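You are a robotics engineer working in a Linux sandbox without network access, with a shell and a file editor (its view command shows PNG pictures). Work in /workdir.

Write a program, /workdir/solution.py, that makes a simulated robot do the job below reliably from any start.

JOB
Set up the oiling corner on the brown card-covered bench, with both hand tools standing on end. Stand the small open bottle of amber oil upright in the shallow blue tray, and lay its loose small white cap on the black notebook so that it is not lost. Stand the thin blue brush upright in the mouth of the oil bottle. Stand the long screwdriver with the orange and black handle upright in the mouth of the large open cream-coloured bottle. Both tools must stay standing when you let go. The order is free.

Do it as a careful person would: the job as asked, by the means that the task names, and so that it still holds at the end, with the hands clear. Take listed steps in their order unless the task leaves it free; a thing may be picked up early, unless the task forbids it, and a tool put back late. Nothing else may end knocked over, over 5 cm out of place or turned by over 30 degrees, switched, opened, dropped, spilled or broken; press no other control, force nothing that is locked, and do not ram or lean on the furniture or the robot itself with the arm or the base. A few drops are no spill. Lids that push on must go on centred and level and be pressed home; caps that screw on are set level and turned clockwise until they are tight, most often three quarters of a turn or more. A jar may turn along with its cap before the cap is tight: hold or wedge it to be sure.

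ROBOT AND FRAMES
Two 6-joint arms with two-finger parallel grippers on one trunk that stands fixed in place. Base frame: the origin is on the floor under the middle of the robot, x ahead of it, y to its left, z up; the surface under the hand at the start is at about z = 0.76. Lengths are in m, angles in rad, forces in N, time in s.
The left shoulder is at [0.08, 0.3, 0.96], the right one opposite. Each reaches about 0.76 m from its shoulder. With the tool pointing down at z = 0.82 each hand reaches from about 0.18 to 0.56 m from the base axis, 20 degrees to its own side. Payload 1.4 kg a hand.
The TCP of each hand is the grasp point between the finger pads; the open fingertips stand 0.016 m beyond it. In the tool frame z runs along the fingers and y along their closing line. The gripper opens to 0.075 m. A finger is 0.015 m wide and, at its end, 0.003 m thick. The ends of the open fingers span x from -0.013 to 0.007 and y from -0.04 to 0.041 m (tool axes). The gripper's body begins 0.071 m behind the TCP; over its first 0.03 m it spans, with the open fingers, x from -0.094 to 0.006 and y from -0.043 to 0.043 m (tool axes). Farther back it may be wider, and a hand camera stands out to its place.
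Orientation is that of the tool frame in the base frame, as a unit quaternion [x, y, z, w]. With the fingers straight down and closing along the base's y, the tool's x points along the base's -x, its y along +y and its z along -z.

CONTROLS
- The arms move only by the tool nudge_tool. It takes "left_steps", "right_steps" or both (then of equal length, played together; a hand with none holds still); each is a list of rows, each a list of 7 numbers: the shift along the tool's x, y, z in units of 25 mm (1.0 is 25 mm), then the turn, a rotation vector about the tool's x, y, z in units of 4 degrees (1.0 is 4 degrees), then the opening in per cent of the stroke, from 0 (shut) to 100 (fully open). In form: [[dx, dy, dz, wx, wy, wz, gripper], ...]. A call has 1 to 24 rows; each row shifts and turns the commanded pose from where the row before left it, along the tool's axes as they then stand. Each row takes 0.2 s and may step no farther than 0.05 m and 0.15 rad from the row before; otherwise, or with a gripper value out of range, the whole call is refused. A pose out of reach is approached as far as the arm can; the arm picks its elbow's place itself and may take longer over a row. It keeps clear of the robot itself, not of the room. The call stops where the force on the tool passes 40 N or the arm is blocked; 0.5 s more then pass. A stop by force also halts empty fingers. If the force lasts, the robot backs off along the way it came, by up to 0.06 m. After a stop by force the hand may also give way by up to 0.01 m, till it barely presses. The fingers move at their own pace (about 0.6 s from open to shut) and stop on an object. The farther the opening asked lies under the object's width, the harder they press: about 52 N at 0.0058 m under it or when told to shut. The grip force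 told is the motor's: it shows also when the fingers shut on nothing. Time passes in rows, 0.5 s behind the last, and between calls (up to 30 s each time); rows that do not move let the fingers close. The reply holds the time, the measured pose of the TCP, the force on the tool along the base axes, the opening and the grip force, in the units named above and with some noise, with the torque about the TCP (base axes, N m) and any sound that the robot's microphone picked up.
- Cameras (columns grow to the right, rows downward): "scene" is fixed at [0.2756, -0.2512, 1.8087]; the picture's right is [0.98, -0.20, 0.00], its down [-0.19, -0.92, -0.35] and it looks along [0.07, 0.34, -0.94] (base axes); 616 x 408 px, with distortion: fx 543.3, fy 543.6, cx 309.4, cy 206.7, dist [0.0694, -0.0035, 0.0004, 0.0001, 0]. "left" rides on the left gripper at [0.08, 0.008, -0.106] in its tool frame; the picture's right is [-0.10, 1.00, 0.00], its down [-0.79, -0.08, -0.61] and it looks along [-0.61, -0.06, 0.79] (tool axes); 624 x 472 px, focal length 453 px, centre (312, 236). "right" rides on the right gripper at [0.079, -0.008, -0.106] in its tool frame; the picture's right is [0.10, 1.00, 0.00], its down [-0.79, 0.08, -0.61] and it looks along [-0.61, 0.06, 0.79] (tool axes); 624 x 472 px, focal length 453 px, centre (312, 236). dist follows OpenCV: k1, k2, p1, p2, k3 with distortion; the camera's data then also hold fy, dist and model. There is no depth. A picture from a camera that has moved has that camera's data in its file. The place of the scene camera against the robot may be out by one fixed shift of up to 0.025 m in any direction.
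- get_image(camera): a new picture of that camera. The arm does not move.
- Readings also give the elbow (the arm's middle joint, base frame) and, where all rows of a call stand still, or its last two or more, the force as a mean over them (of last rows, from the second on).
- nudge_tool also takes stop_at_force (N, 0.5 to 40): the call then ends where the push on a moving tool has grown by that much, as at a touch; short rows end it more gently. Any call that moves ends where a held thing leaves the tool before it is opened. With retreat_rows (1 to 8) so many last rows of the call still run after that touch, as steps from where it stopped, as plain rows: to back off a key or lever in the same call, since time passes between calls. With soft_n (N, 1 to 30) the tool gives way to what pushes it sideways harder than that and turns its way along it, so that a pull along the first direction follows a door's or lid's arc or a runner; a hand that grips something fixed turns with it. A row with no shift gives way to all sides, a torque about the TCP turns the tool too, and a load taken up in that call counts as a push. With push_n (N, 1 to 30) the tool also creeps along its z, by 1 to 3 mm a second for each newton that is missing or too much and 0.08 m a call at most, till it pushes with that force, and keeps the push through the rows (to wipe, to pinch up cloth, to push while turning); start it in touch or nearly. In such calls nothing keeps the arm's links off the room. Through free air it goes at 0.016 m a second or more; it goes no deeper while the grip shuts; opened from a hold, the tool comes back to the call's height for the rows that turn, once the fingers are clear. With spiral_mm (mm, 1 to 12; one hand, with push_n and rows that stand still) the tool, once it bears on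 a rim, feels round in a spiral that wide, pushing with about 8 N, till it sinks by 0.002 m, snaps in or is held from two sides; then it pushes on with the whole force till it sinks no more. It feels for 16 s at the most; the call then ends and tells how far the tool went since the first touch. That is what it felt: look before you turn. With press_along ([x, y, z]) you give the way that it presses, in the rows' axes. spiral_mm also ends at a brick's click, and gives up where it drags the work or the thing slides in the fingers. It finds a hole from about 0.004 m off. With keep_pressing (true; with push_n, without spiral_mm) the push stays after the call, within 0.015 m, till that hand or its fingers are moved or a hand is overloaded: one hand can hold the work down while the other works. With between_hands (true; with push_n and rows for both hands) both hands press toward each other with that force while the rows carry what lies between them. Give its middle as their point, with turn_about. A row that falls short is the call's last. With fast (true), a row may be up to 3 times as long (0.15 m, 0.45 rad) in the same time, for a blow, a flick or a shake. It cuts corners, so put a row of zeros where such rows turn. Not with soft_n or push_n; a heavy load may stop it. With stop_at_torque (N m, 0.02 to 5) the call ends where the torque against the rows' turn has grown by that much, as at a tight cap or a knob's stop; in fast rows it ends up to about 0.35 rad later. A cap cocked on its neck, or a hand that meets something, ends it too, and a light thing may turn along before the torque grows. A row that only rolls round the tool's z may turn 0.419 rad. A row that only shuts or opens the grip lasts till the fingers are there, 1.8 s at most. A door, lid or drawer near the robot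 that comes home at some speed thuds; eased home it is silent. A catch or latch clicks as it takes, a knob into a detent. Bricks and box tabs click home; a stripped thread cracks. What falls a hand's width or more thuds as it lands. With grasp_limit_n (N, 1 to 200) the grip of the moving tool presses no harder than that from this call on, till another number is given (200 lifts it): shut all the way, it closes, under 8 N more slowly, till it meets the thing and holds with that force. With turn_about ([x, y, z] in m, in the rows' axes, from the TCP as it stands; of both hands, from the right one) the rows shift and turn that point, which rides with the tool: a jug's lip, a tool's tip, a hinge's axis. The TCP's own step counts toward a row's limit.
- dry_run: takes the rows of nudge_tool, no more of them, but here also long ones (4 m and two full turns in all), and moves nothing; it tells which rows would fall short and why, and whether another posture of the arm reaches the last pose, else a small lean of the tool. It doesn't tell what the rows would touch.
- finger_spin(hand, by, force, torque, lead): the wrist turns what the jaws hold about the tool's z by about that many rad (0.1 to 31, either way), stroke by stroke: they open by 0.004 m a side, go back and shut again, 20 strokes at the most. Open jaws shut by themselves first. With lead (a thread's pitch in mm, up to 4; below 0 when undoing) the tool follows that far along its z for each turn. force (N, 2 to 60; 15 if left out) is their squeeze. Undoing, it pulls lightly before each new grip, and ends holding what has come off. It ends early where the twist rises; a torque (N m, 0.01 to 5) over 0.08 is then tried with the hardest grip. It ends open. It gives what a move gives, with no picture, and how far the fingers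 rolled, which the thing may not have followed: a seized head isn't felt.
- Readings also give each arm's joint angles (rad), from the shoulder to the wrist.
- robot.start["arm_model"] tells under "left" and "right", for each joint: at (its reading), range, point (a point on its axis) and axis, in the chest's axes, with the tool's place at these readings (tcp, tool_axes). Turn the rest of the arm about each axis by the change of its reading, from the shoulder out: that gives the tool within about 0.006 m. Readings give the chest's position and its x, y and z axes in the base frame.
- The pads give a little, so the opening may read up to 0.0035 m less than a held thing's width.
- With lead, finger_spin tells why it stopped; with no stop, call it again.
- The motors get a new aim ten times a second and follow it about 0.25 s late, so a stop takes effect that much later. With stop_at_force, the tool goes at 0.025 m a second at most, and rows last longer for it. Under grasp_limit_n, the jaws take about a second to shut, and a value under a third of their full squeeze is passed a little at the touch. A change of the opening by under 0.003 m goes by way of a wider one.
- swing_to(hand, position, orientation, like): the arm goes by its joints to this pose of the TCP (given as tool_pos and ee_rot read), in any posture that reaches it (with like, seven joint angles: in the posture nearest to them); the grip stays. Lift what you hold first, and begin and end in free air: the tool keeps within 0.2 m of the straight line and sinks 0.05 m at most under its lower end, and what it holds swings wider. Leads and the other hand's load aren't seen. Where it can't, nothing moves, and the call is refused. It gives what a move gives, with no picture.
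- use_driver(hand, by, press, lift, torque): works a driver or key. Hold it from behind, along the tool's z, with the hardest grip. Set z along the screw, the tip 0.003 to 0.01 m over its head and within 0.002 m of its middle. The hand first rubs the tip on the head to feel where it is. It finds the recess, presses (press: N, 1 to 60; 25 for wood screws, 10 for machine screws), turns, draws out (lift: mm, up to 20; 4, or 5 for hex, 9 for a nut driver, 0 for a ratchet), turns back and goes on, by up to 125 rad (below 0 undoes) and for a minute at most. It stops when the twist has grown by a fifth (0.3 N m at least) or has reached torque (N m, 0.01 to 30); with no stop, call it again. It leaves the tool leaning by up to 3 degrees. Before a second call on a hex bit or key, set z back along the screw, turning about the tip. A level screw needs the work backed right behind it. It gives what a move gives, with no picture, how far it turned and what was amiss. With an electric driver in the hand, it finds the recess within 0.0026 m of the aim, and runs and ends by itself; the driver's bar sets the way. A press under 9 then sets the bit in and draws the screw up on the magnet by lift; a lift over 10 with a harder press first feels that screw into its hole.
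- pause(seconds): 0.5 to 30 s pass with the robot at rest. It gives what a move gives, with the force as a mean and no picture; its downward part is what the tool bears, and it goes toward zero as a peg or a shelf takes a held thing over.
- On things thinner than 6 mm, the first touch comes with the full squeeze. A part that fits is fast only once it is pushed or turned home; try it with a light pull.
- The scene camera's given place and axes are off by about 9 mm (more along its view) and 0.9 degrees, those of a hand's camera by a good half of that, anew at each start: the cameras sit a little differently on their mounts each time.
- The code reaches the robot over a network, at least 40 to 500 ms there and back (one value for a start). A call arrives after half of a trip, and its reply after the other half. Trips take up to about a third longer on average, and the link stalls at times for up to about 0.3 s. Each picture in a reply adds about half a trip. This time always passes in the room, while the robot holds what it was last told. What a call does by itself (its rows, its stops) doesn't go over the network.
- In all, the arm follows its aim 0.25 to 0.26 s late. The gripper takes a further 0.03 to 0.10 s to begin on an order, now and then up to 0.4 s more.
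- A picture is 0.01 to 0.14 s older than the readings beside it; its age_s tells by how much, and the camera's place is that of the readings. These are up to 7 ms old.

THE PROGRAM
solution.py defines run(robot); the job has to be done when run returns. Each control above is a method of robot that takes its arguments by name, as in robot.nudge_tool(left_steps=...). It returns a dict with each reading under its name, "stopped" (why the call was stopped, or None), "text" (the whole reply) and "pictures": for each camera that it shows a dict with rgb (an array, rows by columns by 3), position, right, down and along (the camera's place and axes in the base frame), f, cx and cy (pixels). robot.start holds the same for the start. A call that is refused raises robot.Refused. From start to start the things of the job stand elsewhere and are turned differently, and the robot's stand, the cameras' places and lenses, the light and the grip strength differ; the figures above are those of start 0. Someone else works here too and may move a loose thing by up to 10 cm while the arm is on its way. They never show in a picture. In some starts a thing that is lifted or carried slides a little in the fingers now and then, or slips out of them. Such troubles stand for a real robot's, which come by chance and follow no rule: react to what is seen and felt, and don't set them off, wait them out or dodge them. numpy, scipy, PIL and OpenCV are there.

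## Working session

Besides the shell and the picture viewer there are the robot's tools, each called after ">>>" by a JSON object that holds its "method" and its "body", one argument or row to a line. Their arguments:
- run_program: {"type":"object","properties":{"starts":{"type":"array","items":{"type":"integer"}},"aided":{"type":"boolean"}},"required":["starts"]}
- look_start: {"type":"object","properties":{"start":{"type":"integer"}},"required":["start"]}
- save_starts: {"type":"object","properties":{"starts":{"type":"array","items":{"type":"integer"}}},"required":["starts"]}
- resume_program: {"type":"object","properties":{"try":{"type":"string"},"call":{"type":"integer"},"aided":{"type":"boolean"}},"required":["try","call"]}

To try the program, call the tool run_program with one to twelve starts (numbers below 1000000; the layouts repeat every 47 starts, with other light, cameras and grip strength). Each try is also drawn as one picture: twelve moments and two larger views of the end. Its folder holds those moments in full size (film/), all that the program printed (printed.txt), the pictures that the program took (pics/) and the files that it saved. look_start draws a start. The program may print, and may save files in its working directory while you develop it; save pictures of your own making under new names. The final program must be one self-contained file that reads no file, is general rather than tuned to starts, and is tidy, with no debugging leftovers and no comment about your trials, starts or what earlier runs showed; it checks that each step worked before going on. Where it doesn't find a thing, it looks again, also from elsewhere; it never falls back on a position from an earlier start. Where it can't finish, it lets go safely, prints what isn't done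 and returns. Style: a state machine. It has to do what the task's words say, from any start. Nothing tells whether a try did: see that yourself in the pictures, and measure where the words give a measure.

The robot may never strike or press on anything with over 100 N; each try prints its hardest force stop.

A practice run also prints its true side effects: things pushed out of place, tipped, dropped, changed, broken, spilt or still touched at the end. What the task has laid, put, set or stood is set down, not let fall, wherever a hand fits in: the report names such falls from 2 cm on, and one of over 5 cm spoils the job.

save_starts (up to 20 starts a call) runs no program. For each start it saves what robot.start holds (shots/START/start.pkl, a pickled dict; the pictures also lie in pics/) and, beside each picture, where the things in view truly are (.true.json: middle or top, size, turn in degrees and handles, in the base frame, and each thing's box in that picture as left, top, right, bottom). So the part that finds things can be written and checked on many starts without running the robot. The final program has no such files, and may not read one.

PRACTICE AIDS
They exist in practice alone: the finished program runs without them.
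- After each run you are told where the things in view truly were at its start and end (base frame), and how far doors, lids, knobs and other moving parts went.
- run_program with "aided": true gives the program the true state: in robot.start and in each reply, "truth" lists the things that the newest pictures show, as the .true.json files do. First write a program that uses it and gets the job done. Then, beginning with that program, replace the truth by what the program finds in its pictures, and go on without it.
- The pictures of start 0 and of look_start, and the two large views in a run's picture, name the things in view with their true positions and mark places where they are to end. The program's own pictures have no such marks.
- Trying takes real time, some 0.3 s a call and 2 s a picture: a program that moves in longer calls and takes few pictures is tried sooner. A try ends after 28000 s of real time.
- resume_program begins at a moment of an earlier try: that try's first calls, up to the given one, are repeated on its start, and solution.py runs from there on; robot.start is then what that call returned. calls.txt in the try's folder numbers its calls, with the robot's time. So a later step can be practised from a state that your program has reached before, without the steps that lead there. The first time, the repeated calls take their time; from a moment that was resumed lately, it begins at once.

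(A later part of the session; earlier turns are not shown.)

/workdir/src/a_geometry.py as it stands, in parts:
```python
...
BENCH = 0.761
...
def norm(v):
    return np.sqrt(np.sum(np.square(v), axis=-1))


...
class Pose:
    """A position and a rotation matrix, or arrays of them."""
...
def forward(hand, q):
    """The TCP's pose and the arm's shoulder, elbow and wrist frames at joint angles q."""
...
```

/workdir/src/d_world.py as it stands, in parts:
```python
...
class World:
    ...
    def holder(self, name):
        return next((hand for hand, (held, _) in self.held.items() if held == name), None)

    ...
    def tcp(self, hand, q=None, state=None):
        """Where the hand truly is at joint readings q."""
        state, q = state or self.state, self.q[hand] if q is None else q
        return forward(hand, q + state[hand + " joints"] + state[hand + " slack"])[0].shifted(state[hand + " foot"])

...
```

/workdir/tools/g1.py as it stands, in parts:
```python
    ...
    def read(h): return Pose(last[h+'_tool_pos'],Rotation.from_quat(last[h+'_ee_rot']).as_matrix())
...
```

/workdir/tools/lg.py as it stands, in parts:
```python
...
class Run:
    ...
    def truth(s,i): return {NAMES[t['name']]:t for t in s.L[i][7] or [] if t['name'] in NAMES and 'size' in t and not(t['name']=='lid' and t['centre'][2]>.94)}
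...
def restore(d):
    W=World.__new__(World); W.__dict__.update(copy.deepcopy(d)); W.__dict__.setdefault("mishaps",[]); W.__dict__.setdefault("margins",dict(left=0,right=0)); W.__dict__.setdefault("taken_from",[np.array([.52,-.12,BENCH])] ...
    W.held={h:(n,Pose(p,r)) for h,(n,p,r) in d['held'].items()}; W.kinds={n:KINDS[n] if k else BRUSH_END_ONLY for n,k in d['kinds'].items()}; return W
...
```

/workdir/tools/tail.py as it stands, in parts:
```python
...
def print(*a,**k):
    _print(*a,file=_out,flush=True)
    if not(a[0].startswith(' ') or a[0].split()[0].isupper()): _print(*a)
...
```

```bash
cd /workdir; cat src/d_world.py
```

```text
# ------------------------------------------------------- what is known so far

ROBOT_BLOCKS = [(Pose([0.041, 0, 0]), 0.248, 0.874, 0.0, 0.862), (Pose(), 0.06, 0.06, 0.03, 2.0)]
# The room behind the things of the job is unknown and walled off: each wall's direction, distance from them and top.
WALLS = [(spin(2, 0.0), 0.095, 2.0), (spin(2, -0.44), 0.058, 0.97)]
ON_BENCH = np.array([0.02, 0.02, 0.001, 0.006, 0.006, 0.4])
LYING = np.array([0.02, 0.02, 0.001, 0.012, 0.012, 0.4])
IN_HAND = np.array([0.004, 0.004, 0.004, 0.05, 0.05, 0.05])
SLACK = np.radians([0.15, 0.15, 0.2, 0.25, 0.25, 0.3])
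# How much further than usual a hand keeps from things while nothing is known of its errors.
WIDEST_MARGIN = 0.05
# How much more than a sure score a thing needs where it was not expected, and how much less just where it was.
FIRST_SIGHT, FAINT = 0.07, 0.15
TOOLS = ("brush", "screwdriver")
END_FOR_END = {"brush": Pose([0, 0, 0], spin(2, np.pi)), "screwdriver": Pose([-0.102, 0, 0], spin(2, np.pi))}
JOB_THINGS = ("tray", "notebook", "glue", "oil", "cap") + TOOLS

# The things that a picture has measured, those that it shows to be there, and those that it shows to be gone.
Sighting = collections.namedtuple("Sighting", "measured there gone")


def reading_pose(readings, hand):
    return Pose(readings[hand + "_tool_pos"], Rotation.from_quat(readings[hand + "_ee_rot"]).as_matrix())


class Obstacles:
    """Upright prisms and balls."""

    def __init__(self, blocks, balls):
        self.blocks, self.balls = blocks, np.vstack([NO_BALLS] + balls).astype(np.float32)

    def distance(self, points):
        """From each point to the nearest obstacle; below 0 inside one."""
        x, y, z = np.ascontiguousarray(np.moveaxis(points, -1, 0), np.float32)
        nearest = np.ones(x.shape, np.float32)
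        for pose, length, width, corner, top in self.blocks:
            dx, dy, yaw = x - float(pose.p[0]), y - float(pose.p[1]), np.arctan2(pose.r[1, 0], pose.r[0, 0])
            c, s = float(np.cos(yaw)), float(np.sin(yaw))
            a, b = np.abs(c * dx + s * dy) - (length / 2 - corner), np.abs(c * dy - s * dx) - (width / 2 - corner)
            level = np.sqrt(np.maximum(a, 0) ** 2 + np.maximum(b, 0) ** 2) + np.minimum(np.maximum(a, b), 0) - corner
            high = z - float(top)
            outside = np.sqrt(np.maximum(level, 0) ** 2 + np.maximum(high, 0) ** 2)
            nearest = np.minimum(nearest, outside + np.minimum(np.maximum(level, high), 0))
        for bx, by, bz, radius in self.balls:
            nearest = np.minimum(nearest, np.sqrt((x - bx) ** 2 + (y - by) ** 2 + (z - bz) ** 2) - radius)
        return nearest

    def hide(self, eye, points):
        """Whether the line of sight from each eye to each point is blocked, or nearly so."""
        way = eye[..., None, :] - points
        reach = np.minimum(norm(way) - 0.03, 0.4)[..., None] * np.linspace(0.14, 1, 26) ** 2
        gaps = self.distance(points[..., None, :] + reach[..., None] * unit(way)[..., None, :])
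        return (gaps < np.minimum(0.15 * reach, 0.004)).any(-1)


class World:
    """A Kalman filter over the things' poses and the errors of the arms and cameras, fed with outlines."""

    def __init__(self, start):
        self.state, self.index, self.spread = {"scene": camera_of(start["pictures"]["scene"])}, {}, np.zeros((0, 0))
        self.mounts = {hand: reading_pose(start, hand).inverse() @ camera_of(start["pictures"][hand]) for hand in SIDE}
        self.kinds, self.cards, self.held, self.carried = {}, {}, {}, set()
        self.q, self.width, self.taken_from, self.mishaps = {}, {}, [np.array([0.52, -0.12, BENCH])], []
        self.follow(start)
        self.unlearn()

    def unlearn(self):
        """Go back to knowing only roughly where the things are and what errors the arms and cameras have."""
        self.margins = dict.fromkeys(SIDE, WIDEST_MARGIN)
        self.put("scene", self["scene"], [0.014] * 6)
        for name in self.kinds:
            self.place(name, self[name])
        for hand in SIDE:
            self.put(hand + " mount", self.mounts[hand], [0.005] * 3 + [0.007] * 3)
            self.put(hand + " joints", np.zeros(6), [0.015, 0.02, 0.03, 0.035, 0.035, 0.035])
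            self.put(hand + " slack", np.zeros(6), SLACK)
            self.put(hand + " foot", np.zeros(3), [0.005] * 3)
            # Over the bench the joints' errors show in the hand's attitude, but hardly in its position.
            foot, joints, mix = self.index[hand + " foot"], self.index[hand + " joints"], np.eye(len(self.spread))
            mix[np.ix_(foot, joints)] = -self.over_bench(hand, 0.3).rates(hand + " fingers", self.state)[:3, joints]
            self.spread = mix @ self.spread @ mix.T

    def over_bench(self, hand, aside):
        """A copy of the world with a hand pointing down just over the bench."""
        trial = copy.copy(self)
        trial.q = {hand: backward(hand, Pose([0.4, aside * SIDE[hand], 0.885], spin(1, np.pi)))}
        return trial

    def unsure(self, camera):
        """Whether this is the camera of a hand whose errors are not well known yet."""
        return self.margins.get(camera, 0) > 0.004

    def __getitem__(self, name):
        return self.state[name]

    def put(self, name, value, spread):
        """Set one part of the state and forget what was known of it."""
        if name not in self.index:
            self.index[name] = len(self.spread) + np.arange(len(spread))
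            self.spread = np.pad(self.spread, (0, len(spread)))
        k = self.index[name]
        self.state[name] = value
        self.spread[k, :] = self.spread[:, k] = 0
        self.spread[k, k] = np.square(spread)

    def free(self, name):
        """Whether a thing is held or is a tool on end, so that it may be anywhere in height and tilt."""
        return self.holder(name) is not None or name in TOOLS and name in self.kinds and self[name].r[2, 0] < -0.7

    def place(self, name, pose, scale=1.0):
        self.kinds.setdefault(name, KINDS[name])
        self.state[name] = pose
        self.put(name, pose, (IN_HAND if self.free(name) else LYING if name in TOOLS else ON_BENCH) * scale)

    def stand(self, name, pose):
        """Expect a tool on end in its bottle, where only the end of the brush shows."""
        self.kinds[name] = BRUSH_END_ONLY if name == "brush" else KINDS[name]
        self.place(name, pose, 1.5)

    def forget(self, name):
        self.kinds.pop(name, None)

    def imagine(self, name, pose, scale=1.0):
        """A copy of the world with one thing elsewhere."""
        trial = copy.copy(self)
        trial.state, trial.spread = dict(self.state), self.spread.copy()
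        trial.place(name, pose, scale)
        return trial

    def floor_at(self, point, name):
        """The height of what a thing would rest on here."""
        for support, height in (("notebook", NOTEBOOK_TOP), ("tray", TRAY_FLOOR)):
            if support in self.kinds and name in ("cap", "oil") + TOOLS and self.inside(support, point[None])[0]:
                return BENCH + height
        return BENCH

    def inside(self, name, points, margin=0.0):
        """Whether points lie over a thing, at least margin from its edge."""
        half = np.array(self.kinds[name].blocks[0][:2]) / 2 - margin
        return (np.abs(self[name].to_local(points)[..., :2]) < half).all(-1)

    # ---- the arms

    def follow(self, readings):
        """Take over new readings; held things go along with the hands."""
        for hand in SIDE:
            self.q[hand], self.width[hand] = backward(hand, reading_pose(readings, hand)), readings[hand + "_width"]
        for hand, (name, grip) in self.held.items():
            pose = self.tcp(hand) @ grip
            if norm(pose.p - self[name].p) > 0.001:
                self.carried.add(name)
            self.state[name] = pose

    def holder(self, name):
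        return next((hand for hand, (held, _) in self.held.items() if held == name), None)

    def trackable(self, camera, name):
        """Whether enough shows of a thing that may be held; if not, it is taken to stay as it was gripped."""
        return self.holder(name) is None or name in TOOLS or name == "oil" and self.holder(name) != camera

    def between_fingers(self, hand, pose):
        """Whether the held thing's axis would pass between the fingers if it had this pose."""
        grip = self.tcp(hand).inverse() @ pose
        axis = grip.r[:, 0 if self.held[hand][0] in TOOLS else 2]
        return abs(grip.p[1] + axis[1] * (axis @ (PINCH - grip.p))) < 0.005

    def take(self, hand, name, grip):
        """Note a thing as held. A tool is round, so its z may be taken to point back along the fingers."""
        if name in TOOLS:
            side = unit(np.cross(-UP, grip.r[:, 0]))
            grip = Pose(grip.p, np.c_[grip.r[:, 0], side, np.cross(grip.r[:, 0], side)])
        self.taken_from.append(self[name].p)
        self.held[hand], self.kinds[name] = (name, grip), KINDS[name]
        self.place(name, self.tcp(hand) @ grip)

    def tcp(self, hand, q=None, state=None):
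        """Where the hand truly is at joint readings q."""
        state, q = state or self.state, self.q[hand] if q is None else q
        return forward(hand, q + state[hand + " joints"] + state[hand + " slack"])[0].shifted(state[hand + " foot"])

    def joints_for(self, hand, tcp):
        return backward(hand, tcp.shifted(-self[hand + " foot"])) - self[hand + " joints"] - self[hand + " slack"]

    def load_balls(self, name, grip):
        balls = self.kinds[name].balls
        return np.c_[grip.to_world(balls[:, :3]), balls[:, 3]]

    def tool_balls(self, hand):
        load = self.load_balls(*self.held[hand]) if hand in self.held else NO_BALLS
        return np.vstack([hand_balls(self.width[hand]), load])

    def arm_balls(self, hand, q, tool_balls):
        middles, radii = arm_balls(hand, q + self[hand + " joints"] + self[hand + " slack"], tool_balls)
        return middles + self[hand + " foot"], radii

    def obstacles(self, without=(), arms=(), reserved=NO_BALLS, walls=WALLS, margin=0.0):
        """What the arms must keep clear of; without the walls, what blocks the view."""
        blocks, balls = list(ROBOT_BLOCKS), [reserved]
        known = np.array(self.taken_from + [self[name].p for name in JOB_THINGS if name in self.kinds and not self.free(name)])
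        for r, distance, top in walls:
            middle = r[:, 0] * ((known @ r[:, 0]).max() + distance - margin / 2 + 0.5)
            blocks.append((Pose(middle, r), 1.0, 3.0, 0.0, top + margin / 2))
        for name, kind in self.kinds.items():
            pose = self[name]
            if name in without or self.holder(name) not in (None,) + tuple(arms):
                continue
            if kind.blocks and self.holder(name) is None:
                blocks += [(pose, length + 2 * margin, width + 2 * margin, corner + margin, pose.p[2] + top + margin / 2)
                           for length, width, corner, top in kind.blocks]
            else:
                balls.append(self.load_balls(name, pose) + [0, 0, 0, margin])
        for hand in arms:
            balls.append(np.column_stack(self.arm_balls(hand, self.q[hand], hand_balls(self.width[hand]))))
        return Obstacles(blocks, balls)

    # ---- the filter

    def pose_of(self, part, state):
        """The pose of a thing, a camera or a pair of fingers."""
        hand, _, what = part.partition(" ")
        if hand not in SIDE:
            return state[part]
        return self.tcp(hand, state=state) if what == "fingers" else self.tcp(hand, state=state) @ state[hand + " mount"]

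    def rates(self, part, state):
        """How a part's pose changes with the state."""
        rates, hand = np.zeros((6, len(self.spread))), part.partition(" ")[0]
        if hand not in SIDE:
            rates[:, self.index[part]] = np.eye(6)
            return rates
        pose, tcp = self.pose_of(part, state), self.tcp(hand, state=state)
        turned = self.tcp(hand, self.q[hand] + 1e-4 * np.eye(6), state) @ (tcp.inverse() @ pose)
        by_joint = np.c_[turned.p - pose.p, Rotation.from_matrix(turned.r @ pose.r.T).as_rotvec()].T / 1e-4
        rates[:, self.index[hand + " joints"]] = rates[:, self.index[hand + " slack"]] = by_joint
        rates[:3, self.index[hand + " foot"]] = np.eye(3)
        if part == hand:
            rates[:, self.index[hand + " mount"]] = np.kron(np.eye(2), tcp.r)
        return rates

    def doubt(self, camera, part):
        """Standard deviation of a part's position as seen from a camera."""
        lever = self.pose_of(part, self.state).p - self.pose_of(camera, self.state).p
        own, seen = self.rates(camera, self.state), self.rates(part, self.state)
        rates = seen[:3] - own[:3] - np.cross(own[3:].T, lever).T
        return np.sqrt(np.linalg.eigvalsh(rates @ self.spread @ rates.T).max())

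    def solve(self, camera, view, edges):
        """The likeliest state given the edges, its covariance, and how surprising it is."""
        state, step, eye = self.state, np.zeros(len(self.spread)), np.eye(len(self.spread))
        for leniency in (300, 100, 8, 3, 2, 2):
            eyepose, own = self.pose_of(camera, state), self.rates(camera, state)
            rows, misses = [], []
            for part, (points, normals, pixels) in edges.items():
                pose = self.pose_of(part, state)
                placed = pose.to_world(points)
                local = eyepose.to_local(placed)
                depth = np.maximum(local[:, 2:], 0.02)
                miss = ((local @ view.lens.T)[:, :2] / depth - pixels) * normals
                pull = np.c_[normals, -(normals * local[:, :2] / depth).sum(1)] * view.focal / depth @ eyepose.r.T
                row = (np.c_[pull, np.cross(placed - pose.p, pull)] @ self.rates(part, state)
                       - np.c_[pull, np.cross(placed - eyepose.p, pull)] @ own)
                noise = np.hypot(0.5, self.kinds.get(part, FINGERS).rough * view.focal / depth[:, 0])
                weight = np.sqrt(0.2 / (noise ** 2 + (miss.sum(1) / leniency) ** 2))
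                rows.append(row * weight[:, None])
                misses.append(miss.sum(1) * weight)
            rows, misses = np.vstack(rows), np.concatenate(misses)
            spread = np.linalg.solve(eye + self.spread @ rows.T @ rows, self.spread)
            wanted = rows @ step - misses
            step = spread @ rows.T @ wanted
            state = {name: value.moved(step[self.index[name]]) if isinstance(value, Pose)
                     else value + step[self.index[name]] for name, value in self.state.items()}
        return state, (spread + spread.T) / 2, step @ rows.T @ (wanted - rows @ step)

    def view(self, camera, picture):
        """Prepare a picture; a hand's picture also brings that arm's newest pose."""
        if camera in SIDE:
            self.q[camera] = backward(camera, camera_of(picture) @ self.mounts[camera].inverse())
            self.put(camera + " slack", np.zeros(6), SLACK)
        for hand, (name, grip) in self.held.items():
            if hand == camera or name in self.carried:
                self.place(name, self.tcp(hand) @ grip)
        self.carried.clear()
        view = View(picture, self.pose_of(camera, self.state))
        if camera in SIDE and self.width[camera] > STROKE - 0.002 and self.doubt(camera, camera + " fingers") > 0.0008:
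            self.find_fingers(camera, view)
        for hull in gripper_hulls(self.width[camera]) if camera in SIDE else []:
            view.cover(self.tcp(camera).to_world(hull))
        for hand in SIDE if camera == "scene" else []:
            for middle, radius in zip(*self.arm_balls(hand, self.q[hand], self.tool_balls(hand))):
                view.cover(middle + discs((0, 2 * radius + 0.01)))
        self.cards[camera] = view.judge_tones(self.cards.get(camera))
        return view

    def find_fingers(self, hand, view):
        """Learn how a hand's camera sits on its mount from where the open fingertips are in its picture."""
        view.judge_tones(self.cards.get(hand))
        tcp, reach = self.tcp(hand), 3.5 * self.doubt(hand, hand + " fingers")
        depths = np.linspace(-0.7, 0.7, 9)[:, None] * reach * unit(tcp.p - view.camera.p)
        score, pose = max((view.search(FINGERS, tcp.shifted(depth), reach, 0, view.camera.r) for depth in depths),
                          key=lambda item: item[0])
        if score > FINGERS.sure:
            self.absorb(hand, view, {hand + " fingers": pose})

    def sight(self, camera, view, name):
        """Let the view know what may hide a thing."""
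        view.blockers = self.obstacles([name], [hand for hand in SIDE if camera in SIDE and hand != camera], walls=())

    def unclaimed(self, name, points):
        """Whether a thing could lie at these points, given the others."""
        free = (points[:, 0] > 0.15) & (points[:, 0] < 0.82) & (np.abs(points[:, 1]) < 0.45)
        if name not in JOB_THINGS:
            near = [norm(points - self[other].p) < 0.3 for other in JOB_THINGS if other in self.kinds]
            free &= np.any(near, 0)
        for other, kind in self.kinds.items():
            bears = other in ("notebook", "tray") and name in ("cap", "oil") + TOOLS
            if other != name and kind.blocks and not bears and self.holder(other) is None:
                free &= ~self.inside(other, points, 0.005)
        return free

    def seek(self, view, name, anywhere):
        """Search a picture for a thing lying on the bench, near where it was or anywhere."""
        kind, plain = KINDS[name], copy.copy(view)
        middle = np.array([0.5, 0, 0]) if anywhere else self[name].p
        plain.blockers, plain.least_shown = None, 0.75
        _, pose = plain.search(kind, Pose([middle[0], middle[1], BENCH + kind.rest]), (0.35, 0.45) if anywhere else 0.13,
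                               np.pi, allowed=lambda points: self.unclaimed(name, points))
        plain.blockers, plain.least_shown = view.blockers, 0.6
        return plain.search(kind, pose.shifted(UP * (self.floor_at(pose.p, name) - BENCH)), 0.01, 0.1)

    def match(self, camera, view, name):
        """Search a picture for a thing near where it should be: score, pose, and the share of it in sight."""
        kind, pose = self.kinds[name], self[name]
        if view.camera.to_local(pose.to_world(kind.points))[:, 2].min() < 0.03:
            return 0.0, pose, 0.0
        shown = view.shown(kind, pose)
        if shown < 0.2:
            return 0.0, pose, shown
        reach = min(3 * self.doubt(camera, name) + 0.008, 0.08)
        if self.free(name):
            way = unit(pose.p - view.camera.p)
            across = unit(np.cross(view.camera.r[:, 1], way))
            reach = (0.007 if self.holder(name) == camera else reach + 0.008, reach + 0.008)
            score, found = view.search(kind, pose, reach, 0.3, np.c_[across, np.cross(way, across), way])
            return score * (self.holder(name) != camera or self.between_fingers(camera, found)), found, shown
        heights = self.margins[camera] * np.array([0, -0.25, 0.25, -0.5, 0.5]) if self.unsure(camera) else [0.0]
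        score, found = max((view.search(kind, pose.shifted(UP * height), reach, 0.5 if name in ("glue", "brush") else 0.15)
                            for height in heights), key=lambda item: item[0])
        if name in TOOLS and shown > 0.7 and not self.unsure(camera):
            flipped_score, flipped = view.search(kind, found @ END_FOR_END[name], 0.012, 0.1)
            if view.evidence(kind, flipped) > view.evidence(kind, found) + (0.12 if camera == "scene" else 0.05):
                score, found = flipped_score, flipped
        return score, found, shown

    def absorb(self, camera, view, matches):
        """Update the state with matched outlines. A thing that disagrees with the rest has been moved; if the camera
        is unsure itself, the thing is rather taken to be mismatched and left out."""
        def edges_at(poses, reach):
            found = {}
            for part, pose in poses.items():
                if part in self.kinds:
                    self.sight(camera, view, part)
                found[part] = view.edges(self.kinds.get(part, FINGERS), pose, reach)
            return {part: edges for part, edges in found.items() if len(edges[0]) >= 8}

        def loosened(name):
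            trial = self.imagine(name, matches[name], 3 if self.free(name) else 1)
            return trial.solve(camera, view, edges)[2], name, trial

        edges = edges_at(matches, 1.5)
        if not edges:
            return
        state, _, surprise = self.solve(camera, view, edges)
        while surprise > 25 and set(edges) <= set(self.kinds):
            less, name, trial = min(map(loosened, edges), key=lambda item: item[0])
            if less > surprise - 10:
                break
            if not self.unsure(camera):
                self.state, self.spread = trial.state, trial.spread
            elif len(edges) > 1:
                del edges[name]
            else:
                return
            state, _, surprise = self.solve(camera, view, edges)
        view.camera = self.pose_of(camera, state)
        edges = edges_at({part: self.pose_of(part, state) for part in edges}, 0.6)
        if edges and surprise < 60:
            self.state, self.spread, _ = self.solve(camera, view, edges)
        view.camera = self.pose_of(camera, self.state)

    def observe(self, camera, picture, missing=()):
        """Learn from a picture, in which the missing things are sought everywhere."""
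        view, matches, faint, gone, self.report = self.view(camera, picture), {}, set(), set(), {}
        for name in KINDS:
            self.sight(camera, view, name)
            if name in missing:
                score, pose = self.seek(view, name, True)
                moved, shown = score > KINDS[name].sure + FIRST_SIGHT, 0
                score *= moved
            elif name in self.kinds and self.trackable(camera, name):
                score, pose, shown = self.match(camera, view, name)
                moved = score > self.kinds[name].sure and pose.r[:, 0] @ self[name].r[:, 0] < 0
                doubtful = score < self.kinds[name].sure + FIRST_SIGHT and name in JOB_THINGS and not self.free(name)
                unmistakable = name in ("notebook", "tray") and not self.unsure(camera)
                if doubtful and (shown > 0.7 and camera == "scene" or shown > 0.45 and unmistakable):
                    other_score, other_pose = self.seek(view, name, False)
                    if other_score > max(KINDS[name].sure + FIRST_SIGHT, score + 0.2):
                        score, pose, moved = other_score, other_pose, True
            else:
                continue
            self.report[name] = (score, shown, moved)
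            if moved:
                self.kinds[name] = KINDS[name]
                self.place(name, pose)
            if score > self.kinds.get(name, KINDS[name]).sure:
                matches[name] = pose
            elif shown > 0.2 and score > self.kinds[name].sure - FAINT and norm(pose.p - self[name].p) < 0.005:
                faint.add(name)
            elif shown > 0.45:
                gone.add(name)
        self.absorb(camera, view, matches)
        self.last_view = view
        if camera in SIDE and matches:
            trial = self.over_bench(camera, 0.0)
            doubt = np.median([trial.doubt(camera + " fingers", name) for name in self.kinds])
            self.margins[camera] = np.clip(7 * (doubt - 0.0037), 0, WIDEST_MARGIN)
        for hand, (name, grip) in list(self.held.items()):
            if name not in matches or not self.between_fingers(hand, self[name]):
                self.state[name] = self.tcp(hand) @ grip
            self.held[hand] = (name, self.tcp(hand).inverse() @ self[name])
        return Sighting(set(matches), set(matches) | faint, gone)
```

```bash
cd /workdir/tools; export OMP_NUM_THREADS=1 OPENBLAS_NUM_THREADS=1; cat > t_high.py <<'EOF'
exec(open('/workdir/tools/lg.py').read())
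# how high the oil bottle's bottom is carried
for d in sorted(x.split('/')[-1] for a in sys.argv[1:] for x in glob.glob('/workdir/runs/'+a+('' if 'start' in a else '*')) if glob.glob(x+'/log.pkl')):
    R=Run(d); st=None; cur=None
    for e in R.log:
        if e[0]=='state':
            if cur: 
                print(d[:3],d[9:],cur['h'],'w%.0f'%(cur['w']*1e3),'from',cur['p'].round(3),'max rise %.0f mm'%(cur['top']*1e3),'len %.0f'%(cur['len']*1e3),'tilt %.0f'%cur['tilt']); cur=None
            W=restore(e[4])
            if e[2]=='carry' and any(n=='oil' for n,_ in W.held.values()):
                h=W.holder('oil'); cur=dict(h=h,w=W.width[h],p=W['oil'].p,top=0,len=0,q=W.q[h],z0=W['oil'].p[2]-BENCH,tilt=np.degrees(np.arccos(-W.tcp(h).r[2,2])),pose=forward(h,W.q[h])[0],z=forward(h,W.q[h])[0].p[2])
        if e[0]=='reply' and cur and cur['h']+'_steps' in e[2]:
            for row in e[2][cur['h']+'_steps']:
                cur['pose']=cur['pose']@Pose(np.array(row[:3])*.025,Rotation.from_rotvec(np.array(row[3:6])*np.radians(4)).as_matrix())
                cur['top']=max(cur['top'],cur['pose'].p[2]-cur['z']+cur['z0']); cur['len']+=norm(np.array(row[:3]))*.025
EOF
python t_high.py 017 021 022 023 024 026 027
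```

```text
017 11 right w51 from [ 0.607 -0.3    0.795] max rise 152 mm len 413 tilt 29
017 14 right w21 from [ 0.643 -0.199  0.784] max rise 130 mm len 364 tilt 40
017 14 right w22 from [ 0.634 -0.213  0.788] max rise 113 mm len 343 tilt 40
017 17 right w51 from [ 0.596 -0.326  0.782] max rise 174 mm len 459 tilt 41
017 23 right w50 from [ 0.564 -0.297  0.782] max rise 142 mm len 395 tilt 40
017 3 right w21 from [ 0.549 -0.32   0.796] max rise 77 mm len 300 tilt 49
017 9 right w22 from [ 0.701 -0.153  0.783] max rise 140 mm len 377 tilt 59
021 13 right w49 from [ 0.556 -0.219  0.788] max rise 83 mm len 485 tilt 60
021 16 right w21 from [ 0.647 -0.152  0.779] max rise 217 mm len 611 tilt 48
021 2 right w21 from [ 0.565 -0.187  0.779] max rise 157 mm len 454 tilt 50
021 5 right w22 from [ 0.607 -0.248  0.784] max rise 128 mm len 353 tilt 29
021 5 right w50 from [ 0.574 -0.33   0.782] max rise 74 mm len 485 tilt 60
021 6 right w50 from [ 0.585 -0.238  0.784] max rise 97 mm len 304 tilt 41
021 8 right w21 from [ 0.702 -0.244  0.786] max rise 110 mm len 362 tilt 50
022 15 right w51 from [ 0.596 -0.318  0.781] max rise 94 mm len 485 tilt 59
022 19 right w21 from [ 0.556 -0.252  0.791] max rise 159 mm len 367 tilt 39
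022 20 right w50 from [ 0.645 -0.294  0.786] max rise 165 mm len 525 tilt 41
022 21 right w22 from [ 0.639 -0.263  0.783] max rise 115 mm len 327 tilt 40
022 22 right w50 from [ 0.569 -0.329  0.784] max rise 174 mm len 479 tilt 50
022 24 right w21 from [ 0.623 -0.147  0.803] max rise 195 mm len 437 tilt 70
022 25 right w21 from [ 0.682 -0.195  0.763] max rise 107 mm len 328 tilt 48
022 26 right w21 from [ 0.6   -0.305  0.784] max rise 154 mm len 415 tilt 41
022 27 right w21 from [ 0.702 -0.203  0.778] max rise 124 mm len 377 tilt 60
022 28 right w49 from [ 0.628 -0.243  0.786] max rise 96 mm len 333 tilt 40
023 27 right w21 from [ 0.693 -0.207  0.765] max rise 102 mm len 348 tilt 58
023 28 right w22 from [ 0.618 -0.23   0.788] max rise 123 mm len 385 tilt 60
023 29 right w21 from [ 0.647 -0.239  0.784] max rise 118 mm len 346 tilt 40
023 30 right w21 from [ 0.608 -0.249  0.784] max rise 170 mm len 436 tilt 50
024 31 right w50 from [ 0.598 -0.305  0.786] max rise 167 mm len 456 tilt 40
024 32 right w50 from [ 0.618 -0.342  0.785] max rise 97 mm len 397 tilt 50
024 33 right w21 from [ 0.7   -0.149  0.789] max rise 106 mm len 370 tilt 50
024 34 right w51 from [ 0.6   -0.27   0.781] max rise 177 mm len 460 tilt 50
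024 35 right w21 from [ 0.595 -0.288  0.791] max rise 133 mm len 384 tilt 50
024 36 right w21 from [ 0.657 -0.144  0.791] max rise 147 mm len 382 tilt 50
024 37 right w21 from [ 0.644 -0.202  0.767] max rise 167 mm len 473 tilt 48
024 38 right w50 from [ 0.629 -0.244  0.781] max rise 199 mm len 510 tilt 60
026 48 right w21 from [ 0.623 -0.138  0.785] max rise 177 mm len 416 tilt 70
026 50 right w50 from [ 0.565 -0.326  0.783] max rise 168 mm len 432 tilt 40
026 54 right w21 from [ 0.606 -0.151  0.769] max rise 100 mm len 316 tilt 38
026 54 right w21 from [ 0.608 -0.142  0.784] max rise 102 mm len 304 tilt 40
026 56 right w22 from [ 0.688 -0.149  0.781] max rise 132 mm len 371 tilt 50
026 57 right w22 from [ 0.608 -0.265  0.784] max rise 176 mm len 441 tilt 50
026 61 right w22 from [ 0.644 -0.192  0.786] max rise 189 mm len 501 tilt 60
026 65 right w51 from [ 0.501 -0.345  0.786] max rise 78 mm len 490 tilt 50
026 70 right w50 from [ 0.563 -0.294  0.789] max rise 176 mm len 451 tilt 41
027 13 right w50 from [ 0.557 -0.22   0.787] max rise 82 mm len 501 tilt 60
027 14 right w21 from [ 0.646 -0.198  0.787] max rise 150 mm len 413 tilt 50
027 48 right w21 from [ 0.616 -0.142  0.77 ] max rise 176 mm len 671 tilt 69
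027 5 right w21 from [ 0.622 -0.242  0.788] max rise 137 mm len 117 tilt 51
027 54 right w21 from [ 0.619 -0.147  0.787] max rise 98 mm len 111 tilt 41
027 54 right w21 from [ 0.613 -0.158  0.779] max rise 105 mm len 115 tilt 40
027 54 right w21 from [ 0.58  -0.167  0.782] max rise 99 mm len 273 tilt 31
027 56 right w21 from [ 0.685 -0.15   0.762] max rise 167 mm len 496 tilt 79
027 70 right w50 from [ 0.56  -0.292  0.784] max rise 173 mm len 447 tilt 40
027 75 right w22 from [ 0.614 -0.222  0.788] max rise 155 mm len 425 tilt 60
```

```bash
cd /workdir/tools; export OMP_NUM_THREADS=1 OPENBLAS_NUM_THREADS=1; cat t_truth.py; python t_truth.py 027 2>&1 | cut -c1-250; grep -n "^REACH\|^[a-z_]*:" ../runs/027_start5/dev.txt | cut -c1-150
```

```text
exec(open('/workdir/tools/lg.py').read())
# unplanned displacements, final state
for d in sorted(x.split('/')[-1] for a in sys.argv[1:] for x in glob.glob("/workdir/runs/"+a+("" if "start" in a else "*")) if glob.glob(x+"/log.pkl")):
    R=Run(d); last={}; print(d); was=set(); T={}
    for i in range(len(R.L)):
        for s in R.S:
            if (R.L[i-1][1] if i else 0)<=s[1]<R.L[i][1]: was|={v[0] for v in s[4]['held'].values()}
        now={v[0] for v in R.L[i][5]['held'].values()}; was|=now
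        for n,t in R.truth(i).items():
            v=np.r_[t['centre'],t['yaw']]; T[n]=t
            if n in was:
                last[n]=v
                if n not in now: was.discard(n)
            elif n in last and (norm(v[:3]-last[n][:3])>.0015 or n in('glue','tray','notebook') and abs(v[3]-last[n][3])>1.5):
                st=[s for s in R.S if s[1]<R.L[i][1]][-1]
                print('  L%d c%d %s/%s'%(i,R.L[i][1],st[2],st[3]),n,v,'d',((v-last[n])*[1e3,1e3,1e3,1]).round(0)); last[n]=v
            last.setdefault(n,v)
    c=lambda n:np.array(T[n]['centre'])
    print('  END oil-tray',((c('oil')-c('tray'))*1e3)[:2],'cap-nb',((c('cap')-c('notebook'))*1e3),'brush',((c('brush')-c('oil'))*1e3),T['brush']['tilt'],'scr',((c('screwdriver')-c('glue'))*1e3),T['screwdriver']['tilt'])
027_start13
  L13 c34 reach/cap notebook [   0.367    0.278    0.768 -179.   ] d [  17.   58.    0. -359.]
  L14 c35 reach/cap notebook [   0.37     0.29     0.768 -179.   ] d [ 3. 12.  0.  0.]
  END oil-tray [4. 1.] cap-nb [ -8. -25.  13.] brush [ 2.  2. 10.] 90 scr [-2.  7. 84.] 85
027_start14
  L46 c173 choose/brush oil [  0.471  -0.043   0.814 131.   ] d [ 0. -2.  0.  8.]
  END oil-tray [ 1. -3.] cap-nb [ 0. -2. 13.] brush [ 1.  3. 11.] 90 scr [ 5. -4. 84.] 84
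027_start48
  END oil-tray [ 0. -1.] cap-nb [ 1. -4. 13.] brush [ 1.  3. 11.] 90 scr [-1.  2. 82.] 99
027_start5
  L110 c345 choose/brush oil [  0.581  -0.28    0.786 150.   ] d [12. -8.  0.  4.]
  L176 c577 choose/brush oil [  0.547  -0.246   0.786 126.   ] d [-34.  34.   0. -24.]
  L221 c738 rescue/brush oil [  0.539  -0.24    0.785 123.   ] d [-8.  6. -1. -3.]
  L226 c760 rescue/brush oil [  0.532  -0.236   0.786 119.   ] d [-7.  4.  1. -4.]
  END oil-tray [  62. -147.] cap-nb [-1.  1. 13.] brush [-157.   69.  -21.] 31 scr [-2.  1. 84.] 88
027_start54
  END oil-tray [ 0. -4.] cap-nb [-2. -4. 13.] brush [ 1. -3. 11.] 90 scr [-1.  2. 84.] 90
027_start56
  END oil-tray [-4. -2.] cap-nb [ 4.  0. 13.] brush [ 1.  1. 11.] 90 scr [-3.  1. 84.] 88
027_start70
  END oil-tray [2. 0.] cap-nb [ 0. -2. 13.] brush [ 1.  0. 11.] 90 scr [-2.  1. 84.] 90
027_start75
  L19 c54 choose/cap notebook [   0.35     0.22     0.768 -180.   ] d [   0.    0.    0. -360.]
  END oil-tray [-1.  2.] cap-nb [ 0. -2. 13.] brush [ 2.  0. 11.] 92 scr [-2.  2. 84.] 91
18:REACH cap c31 t83 cpu26 left cap m1.76 w28 tilt29 
46:REACH oil c63 t130 cpu36 left glue m0.48 w27 tilt80 
71:REACH oil c98 t183 cpu41 right oil m1.43 w22 tilt50 
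84:carry: the right arm stopped: stopped in row 7 (right hand): the held thing left the tool; the commanded pose is now the measured one
99:find: the oil bottle is nowhere to be seen
111:find: the oil bottle is nowhere to be seen
138:REACH oil c196 t399 cpu76 right oil m1.74 w52 tilt40 
144:reach: the oil bottle seems to have been moved
152:REACH oil c211 t431 cpu81 right oil m1.54 w52 tilt50 
155:reach: the oil bottle is not where it was
163:REACH oil c222 t461 cpu89 right oil m1.41 w22 tilt29 
172:grasp: the fingers don't hold the oil bottle
187:REACH brush c261 t538 cpu97 right brush m1.34 w9 tilt5 
245:REACH brush c374 t759 cpu116 left glue m0.97 w27 tilt59 
273:REACH brush c420 t825 cpu121 right brush m1.24 w9 tilt59 
292:align: the oil bottle is not to be seen at the goal
303:carry: no clear way for the blue brush
323:REACH brush c492 t953 cpu130 right brush m0.82 w9 tilt40 
350:align: the oil bottle is not to be seen at the goal
374:REACH screwdriver c577 t1098 cpu142 right screwdriver m1.87 w32 tilt7 
386:carry: the right hand's load has slipped
390:rescue: the right arm stopped: stopped in row 2 (right hand): the held thing left the tool; the commanded pose is now the measured one
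399:REACH screwdriver c600 t1135 cpu147 right screwdriver m1.70 w32 tilt9 
448:REACH brush c682 t1290 cpu159 right brush m1.23 w9 tilt79 
467:align: the oil bottle is not to be seen at the goal
483:lower: the blue brush has met something
487:rescue: the right arm did not get where it was sent
503:lower: the blue brush has met something
```

```bash
cd /workdir/tools; export OMP_NUM_THREADS=1 OPENBLAS_NUM_THREADS=1; cat > t_glue.py <<'EOF'
exec(open('/workdir/tools/lg.py').read())
for d in sorted(x.split('/')[-1] for a in sys.argv[1:] for x in glob.glob('/workdir/runs/'+a+('' if 'start' in a else '*')) if glob.glob(x+'/log.pkl')):
    R=Run(d); T=[(R.L[i][1],R.truth(i).get('glue'),i) for i in range(len(R.L))]; T=[t for t in T if t[1]]
    c0=np.array(T[0][1]['centre']); y0=T[0][1]['yaw']; home=None
    for k,s in enumerate(R.S):
        W=restore(s[4])
        if s[2]=='plan' and home is None: home=W['glue'].p
        if s[2]=='let_go' and any(n=='glue' for n,_ in W.held.values()):
            t=next(t for t in T if t[0]>s[1]); nx=next((x for x in R.S[k:] if x[2]=='plan'),None)
            est=restore(nx[4])['glue'].p if nx else home
            print(d,s[3],W.holder('glue'),'tilt %.0f'%np.degrees(np.arccos(-W.tcp(W.holder('glue')).r[2,2])),'true shift %.0f'%(norm(np.array(t[1]['centre'])-c0)*1e3),'turn %.0f'%((t[1]['yaw']-y0+180)%360-180),'est at let go %.0f'%(norm((W['glue'].p-home)[:2])*1e3),'z %.1f'%((W['glue'].p[2]-BENCH)*1e3),'later %.0f'%(norm(est-home)*1e3))
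EOF
python t_glue.py 017 018 021 022 023 024 025 026 027
```

```text
017_start14 oil left tilt 73 true shift 33 turn 0 est at let go 37 z 3.8 later 35
017_start23 brush right tilt 42 true shift 32 turn 1 est at let go 38 z 0.0 later 32
017_start9 oil left tilt 90 true shift 28 turn -3 est at let go 41 z 5.0 later 30
018_start5 oil left tilt 77 true shift 50 turn 1 est at let go 39 z -1.9 later 49
021_start16 oil right tilt 41 true shift 33 turn 1 est at let go 33 z 3.0 later 32
021_start8 oil right tilt 40 true shift 39 turn 0 est at let go 35 z 0.9 later 40
022_start19 oil right tilt 30 true shift 36 turn -1 est at let go 36 z 2.5 later 36
022_start21 oil right tilt 40 true shift 38 turn 0 est at let go 38 z 2.0 later 38
022_start25 oil right tilt 41 true shift 40 turn -1 est at let go 37 z 0.3 later 38
022_start27 oil right tilt 61 true shift 34 turn 3 est at let go 35 z 1.0 later 36
023_start27 oil right tilt 60 true shift 39 turn -1 est at let go 34 z 1.1 later 39
023_start29 oil right tilt 60 true shift 34 turn -5 est at let go 38 z 0.8 later 35
024_start33 oil right tilt 60 true shift 39 turn -2 est at let go 35 z 0.2 later 38
024_start36 oil left tilt 61 true shift 38 turn 0 est at let go 33 z 3.1 later 37
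024_start37 oil right tilt 40 true shift 39 turn 2 est at let go 36 z 1.7 later 40
025_start25 oil right tilt 40 true shift 36 turn 0 est at let go 36 z 1.3 later 37
025_start36 oil left tilt 61 true shift 38 turn -2 est at let go 31 z 4.2 later 38
025_start37 oil right tilt 41 true shift 36 turn 0 est at let go 34 z 3.4 later 36
026_start56 oil left tilt 90 true shift 29 turn -9 est at let go 34 z 0.4 later 32
026_start56 oil left tilt 80 true shift 31 turn 2 est at let go 35 z 1.2 later 34
026_start61 oil left tilt 70 true shift 34 turn 0 est at let go 33 z 3.2 later 35
026_start70 brush right tilt 60 true shift 33 turn 0 est at let go 37 z 1.2 later 33
027_start14 oil left tilt 70 true shift 39 turn 5 est at let go 36 z 1.6 later 40
027_start5 oil left tilt 80 true shift 42 turn 3 est at let go 35 z 1.3 later 42
027_start5 brush left tilt 60 true shift 79 turn 2 est at let go 84 z 3.3 later 88
027_start56 oil left tilt 90 true shift 38 turn 7 est at let go 37 z 0.4 later 39
027_start56 oil left tilt 80 true shift 35 turn 0 est at let go 36 z 1.5 later 35
027_start70 brush right tilt 41 true shift 106 turn -43 est at let go 115 z 7.5 later 108
```

```bash
cd /workdir
grep -n -B22 -A14 "^let_go: the left arm stopped" runs/027_start48/dev.txt | cut -c1-220; echo ------; grep -n -B14 -A24 "^reach: the right arm stopped" runs/027_start56/dev.txt | cut -c1-220
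```

```text
18-REACH cap c31 t90 cpu26 left cap m1.78 w28 tilt29 
19-   L13 c34 s tra+0.99/1.0 not+0.76/0.3 glu+0.98/1.0 oil+0.74/1.0 cap+0.83/0.9 scr+0.87/1.0 bru+0.88/1.0
20-   L14 c35 l tra+0.91/0.7 cap+0.76/1.0 scr+0.78/0.5 bru+0.93/0.5
21-      settle 3.0: 3.5 1.6 strain 2.9 err [-1.1 -1.2 -0.2]
22-      settle 3.0: 35.2 2.1 strain 5.3 err [ 1.4 -1.2  1.1]
23-   L15 c38 l tra+0.89/0.5 cap+0.74/1.0 scr+0.78/0.4 bru+0.94/0.5
24-      settle 1.7: 15.8 1.1 strain 5.3 err [-0.6  0.3  0.9]
25-      settle 2.0: 9.9 1.9 strain 4.9 err [-1.8  0.5 -0. ]
26-GRASP cap c40 t109 cpu27  
27-      settle 4.0: 25.0 2.8 strain 8.3 err [-0.6  0.2 -2.7]
28-   L16 c43 l tra+0.85/0.5 scr+0.67/0.3 bru+0.92/0.4
29-CARRY cap c43 t114 cpu28 width 0.0270 
30-   L17 c46 l tra+0.81/0.5 not-0.53/0.2 bru+0.90/0.6
31-ALIGN cap c46 t120 cpu28 width 0.0270 
32-   L18 c47 s tra+0.99/1.0 not+0.99/0.7 glu+0.98/1.0 oil+0.75/1.0 scr+0.88/1.0 bru+0.88/1.0
33-      settle 1.5: 6.2 2.6 1.3 strain 1.5 err [ 0.7 -0.4  1. ]
34-LOWER cap c49 t123 cpu29  
35-      settle 2.0: 14.0 1.3 strain 4.3 err [ 0.1  0.8 -1. ]
36-      settle 2.0: 12.0 1.2 strain 5.0 err [-0.5  0.5  1. ]
37-      settle 1.5: 10.0 3.7 2.8 strain 10.3 err [ 0.2 -0.4  2.8]
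38-LET_GO cap c53 t129 cpu29 width 0.0267 
39-      TEXT ["left joints allow a turn about the tool's z of: [0.524, -3.665]", 'stops so far: 1, the hardest at 40 N', 'stopped in row 1 (left hand): the force on the tool passed its limit at 40 N (the readings are fr
40:let_go: the left arm stopped: stopped in row 1 (left hand): the force on the tool passed its limit at 40 N (the readings are from after the stop); the commanded pose is now the measured one
41-RECOVER cap c54 t130 cpu29  
42-RESCUE cap c54 t130 cpu29  
43-SET_DOWN cap c55 t132 cpu29  
44-RECOVER cap c56 t133 cpu29  
45-CHOOSE cap c57 t136 cpu29  
46-   L19 c59 s tra+0.99/1.0 not+0.99/1.0 glu+0.98/1.0 oil+0.75/1.0 cap+0.92/1.0 scr+0.88/1.0 bru+0.88/1.0
47-FIND cap c59 t141 cpu29  
48-CHOOSE cap c59 t141 cpu29  
49-   L20 c60 s tra+0.99/1.0 not+0.99/1.0 glu+0.98/1.0 oil+0.76/1.0 cap+0.91/1.0 scr+0.88/1.0 bru+0.88/1.0
50-FIND oil c60 t141 cpu30  
51-PLAN oil c60 t141 cpu30  
52-REACH oil c60 t141 cpu31 right oil m1.17 w22 tilt70 
53-   L21 c63 s tra+0.99/1.0 not+1.00/1.0 glu+0.97/1.0 oil+0.72/1.0 cap+0.90/1.0 scr+0.83/1.0 bru+0.88/1.0
54-   L22 c64 r oil+0.44/0.2
------
120-   L43 c167 s tra+0.93/0.9 not+0.97/1.0 glu+0.86/1.0 oil+0.72/0.8 cap+1.00/1.0 scr+0.75/1.0 bru+0.72/1.0
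121-FIND oil c167 t285 cpu43  
122-CHOOSE oil c167 t285 cpu43  
123-   L44 c168 s tra+0.92/0.9 not+0.97/1.0 glu+0.86/1.0 oil+0.73/0.8 cap+1.00/1.0 scr+0.75/1.0 bru+0.72/1.0
124-FIND brush c168 t285 cpu43  
125-PLAN brush c168 t285 cpu43  
126-REACH brush c168 t285 cpu44 right brush m1.57 w9 tilt45 
127-   L45 c171 s tra+0.92/0.9 not+0.96/1.0 glu+0.85/1.0 oil+0.72/0.8 cap+1.00/1.0 scr+0.74/0.7 bru+0.74/1.0
128-   L46 c172 r tra+1.00/0.6 oil-0.06/0.2 scr+0.80/0.6 bru+0.92/0.9
129-      settle 3.0: 1.6 strain 3.5 err [-1.1 -0.6 -1.1]
130-      settle 3.0: 36.1 1.7 strain 1.9 err [ 1.5 -0.4  0.7]
131-   L47 c174 r tra+1.00/0.5 oil-0.08/0.2 scr+0.63/0.4 bru+0.83/0.5
132-      settle 1.7: 14.8 0.9 strain 1.3 err [ 0.4 -0.5  0.7]
133-      TEXT ["right joints allow a turn about the tool's z of: [1.92, -2.269]", 'stops so far: 1, the hardest at 40 N', 'stopped in row 3 (right hand): the force on the tool passed its limit at 40 N (the readings are 
134:reach: the right arm stopped: stopped in row 3 (right hand): the force on the tool passed its limit at 40 N (the readings are from after the stop); the commanded pose is now the measured one
135-RECOVER brush c176 t298 cpu45  
136-CHOOSE brush c177 t300 cpu45  
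137-   L48 c179 s tra+0.92/0.9 not+0.97/1.0 glu+0.86/1.0 oil+0.72/0.8 cap+1.00/1.0 scr+0.75/1.0 bru+0.71/1.0
138-FIND brush c179 t304 cpu46  
139-PLAN brush c179 t304 cpu46  
140-REACH brush c179 t304 cpu46 right brush m1.22 w9 tilt30 
141-   L49 c181 s tra+0.91/0.9 not+0.97/1.0 glu+0.86/1.0 oil+0.71/0.8 cap+1.00/1.0 scr+0.76/0.8 bru+0.75/0.7
142-   L50 c182 r tra+1.00/0.5 scr+0.61/0.4 bru+0.96/1.0
143-      settle 3.0: 2.4 strain 3.7 err [ 0.8 -2.2 -0.4]
144-      settle 3.0: 35.6 1.1 strain 4.0 err [-0.9 -0.4  0.4]
145-   L51 c184 r tra+1.00/0.4 scr-0.49/0.2 bru+0.92/1.0
146-      settle 1.7: 15.7 1.7 strain 3.9 err [-0.5  1.   1.3]
147-      settle 3.5: 11.6 2.2 strain 5.3 err [-0.6  0.5  2.1]
148-GRASP brush c186 t315 cpu48  
149-      settle 4.0: 40.0 6.8 1.6 strain 7.5 err [ 0.7 -0.4  1.4]
150-   L52 c190 r tra+1.00/0.7 oil+0.54/0.5 bru+0.57/0.3
151-CARRY brush c190 t319 cpu48 width 0.0076 
152-   L53 c197 r glu+0.88/1.0 bru~0.53/0.3
153-ALIGN brush c197 t333 cpu49 width 0.0076 
154-   L54 c198 s tra+0.93/0.5 not+0.97/0.6 glu+0.86/1.0 cap+1.00/0.6 scr+0.78/0.6
155-   L55 c201 l tra+0.73/0.3 glu+0.71/0.4 oil+0.84/0.8 scr+0.69/1.0 bru+0.78/0.9
156-   L56 c204 l tra+0.98/0.8 glu+0.66/0.3 oil+0.72/0.8 bru+0.92/0.9
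157-      settle 1.5: 7.4 2.1 1.4 strain 6.7 err [ 0.6  0.4 -0.7]
158-LOWER brush c206 t354 cpu50  
```

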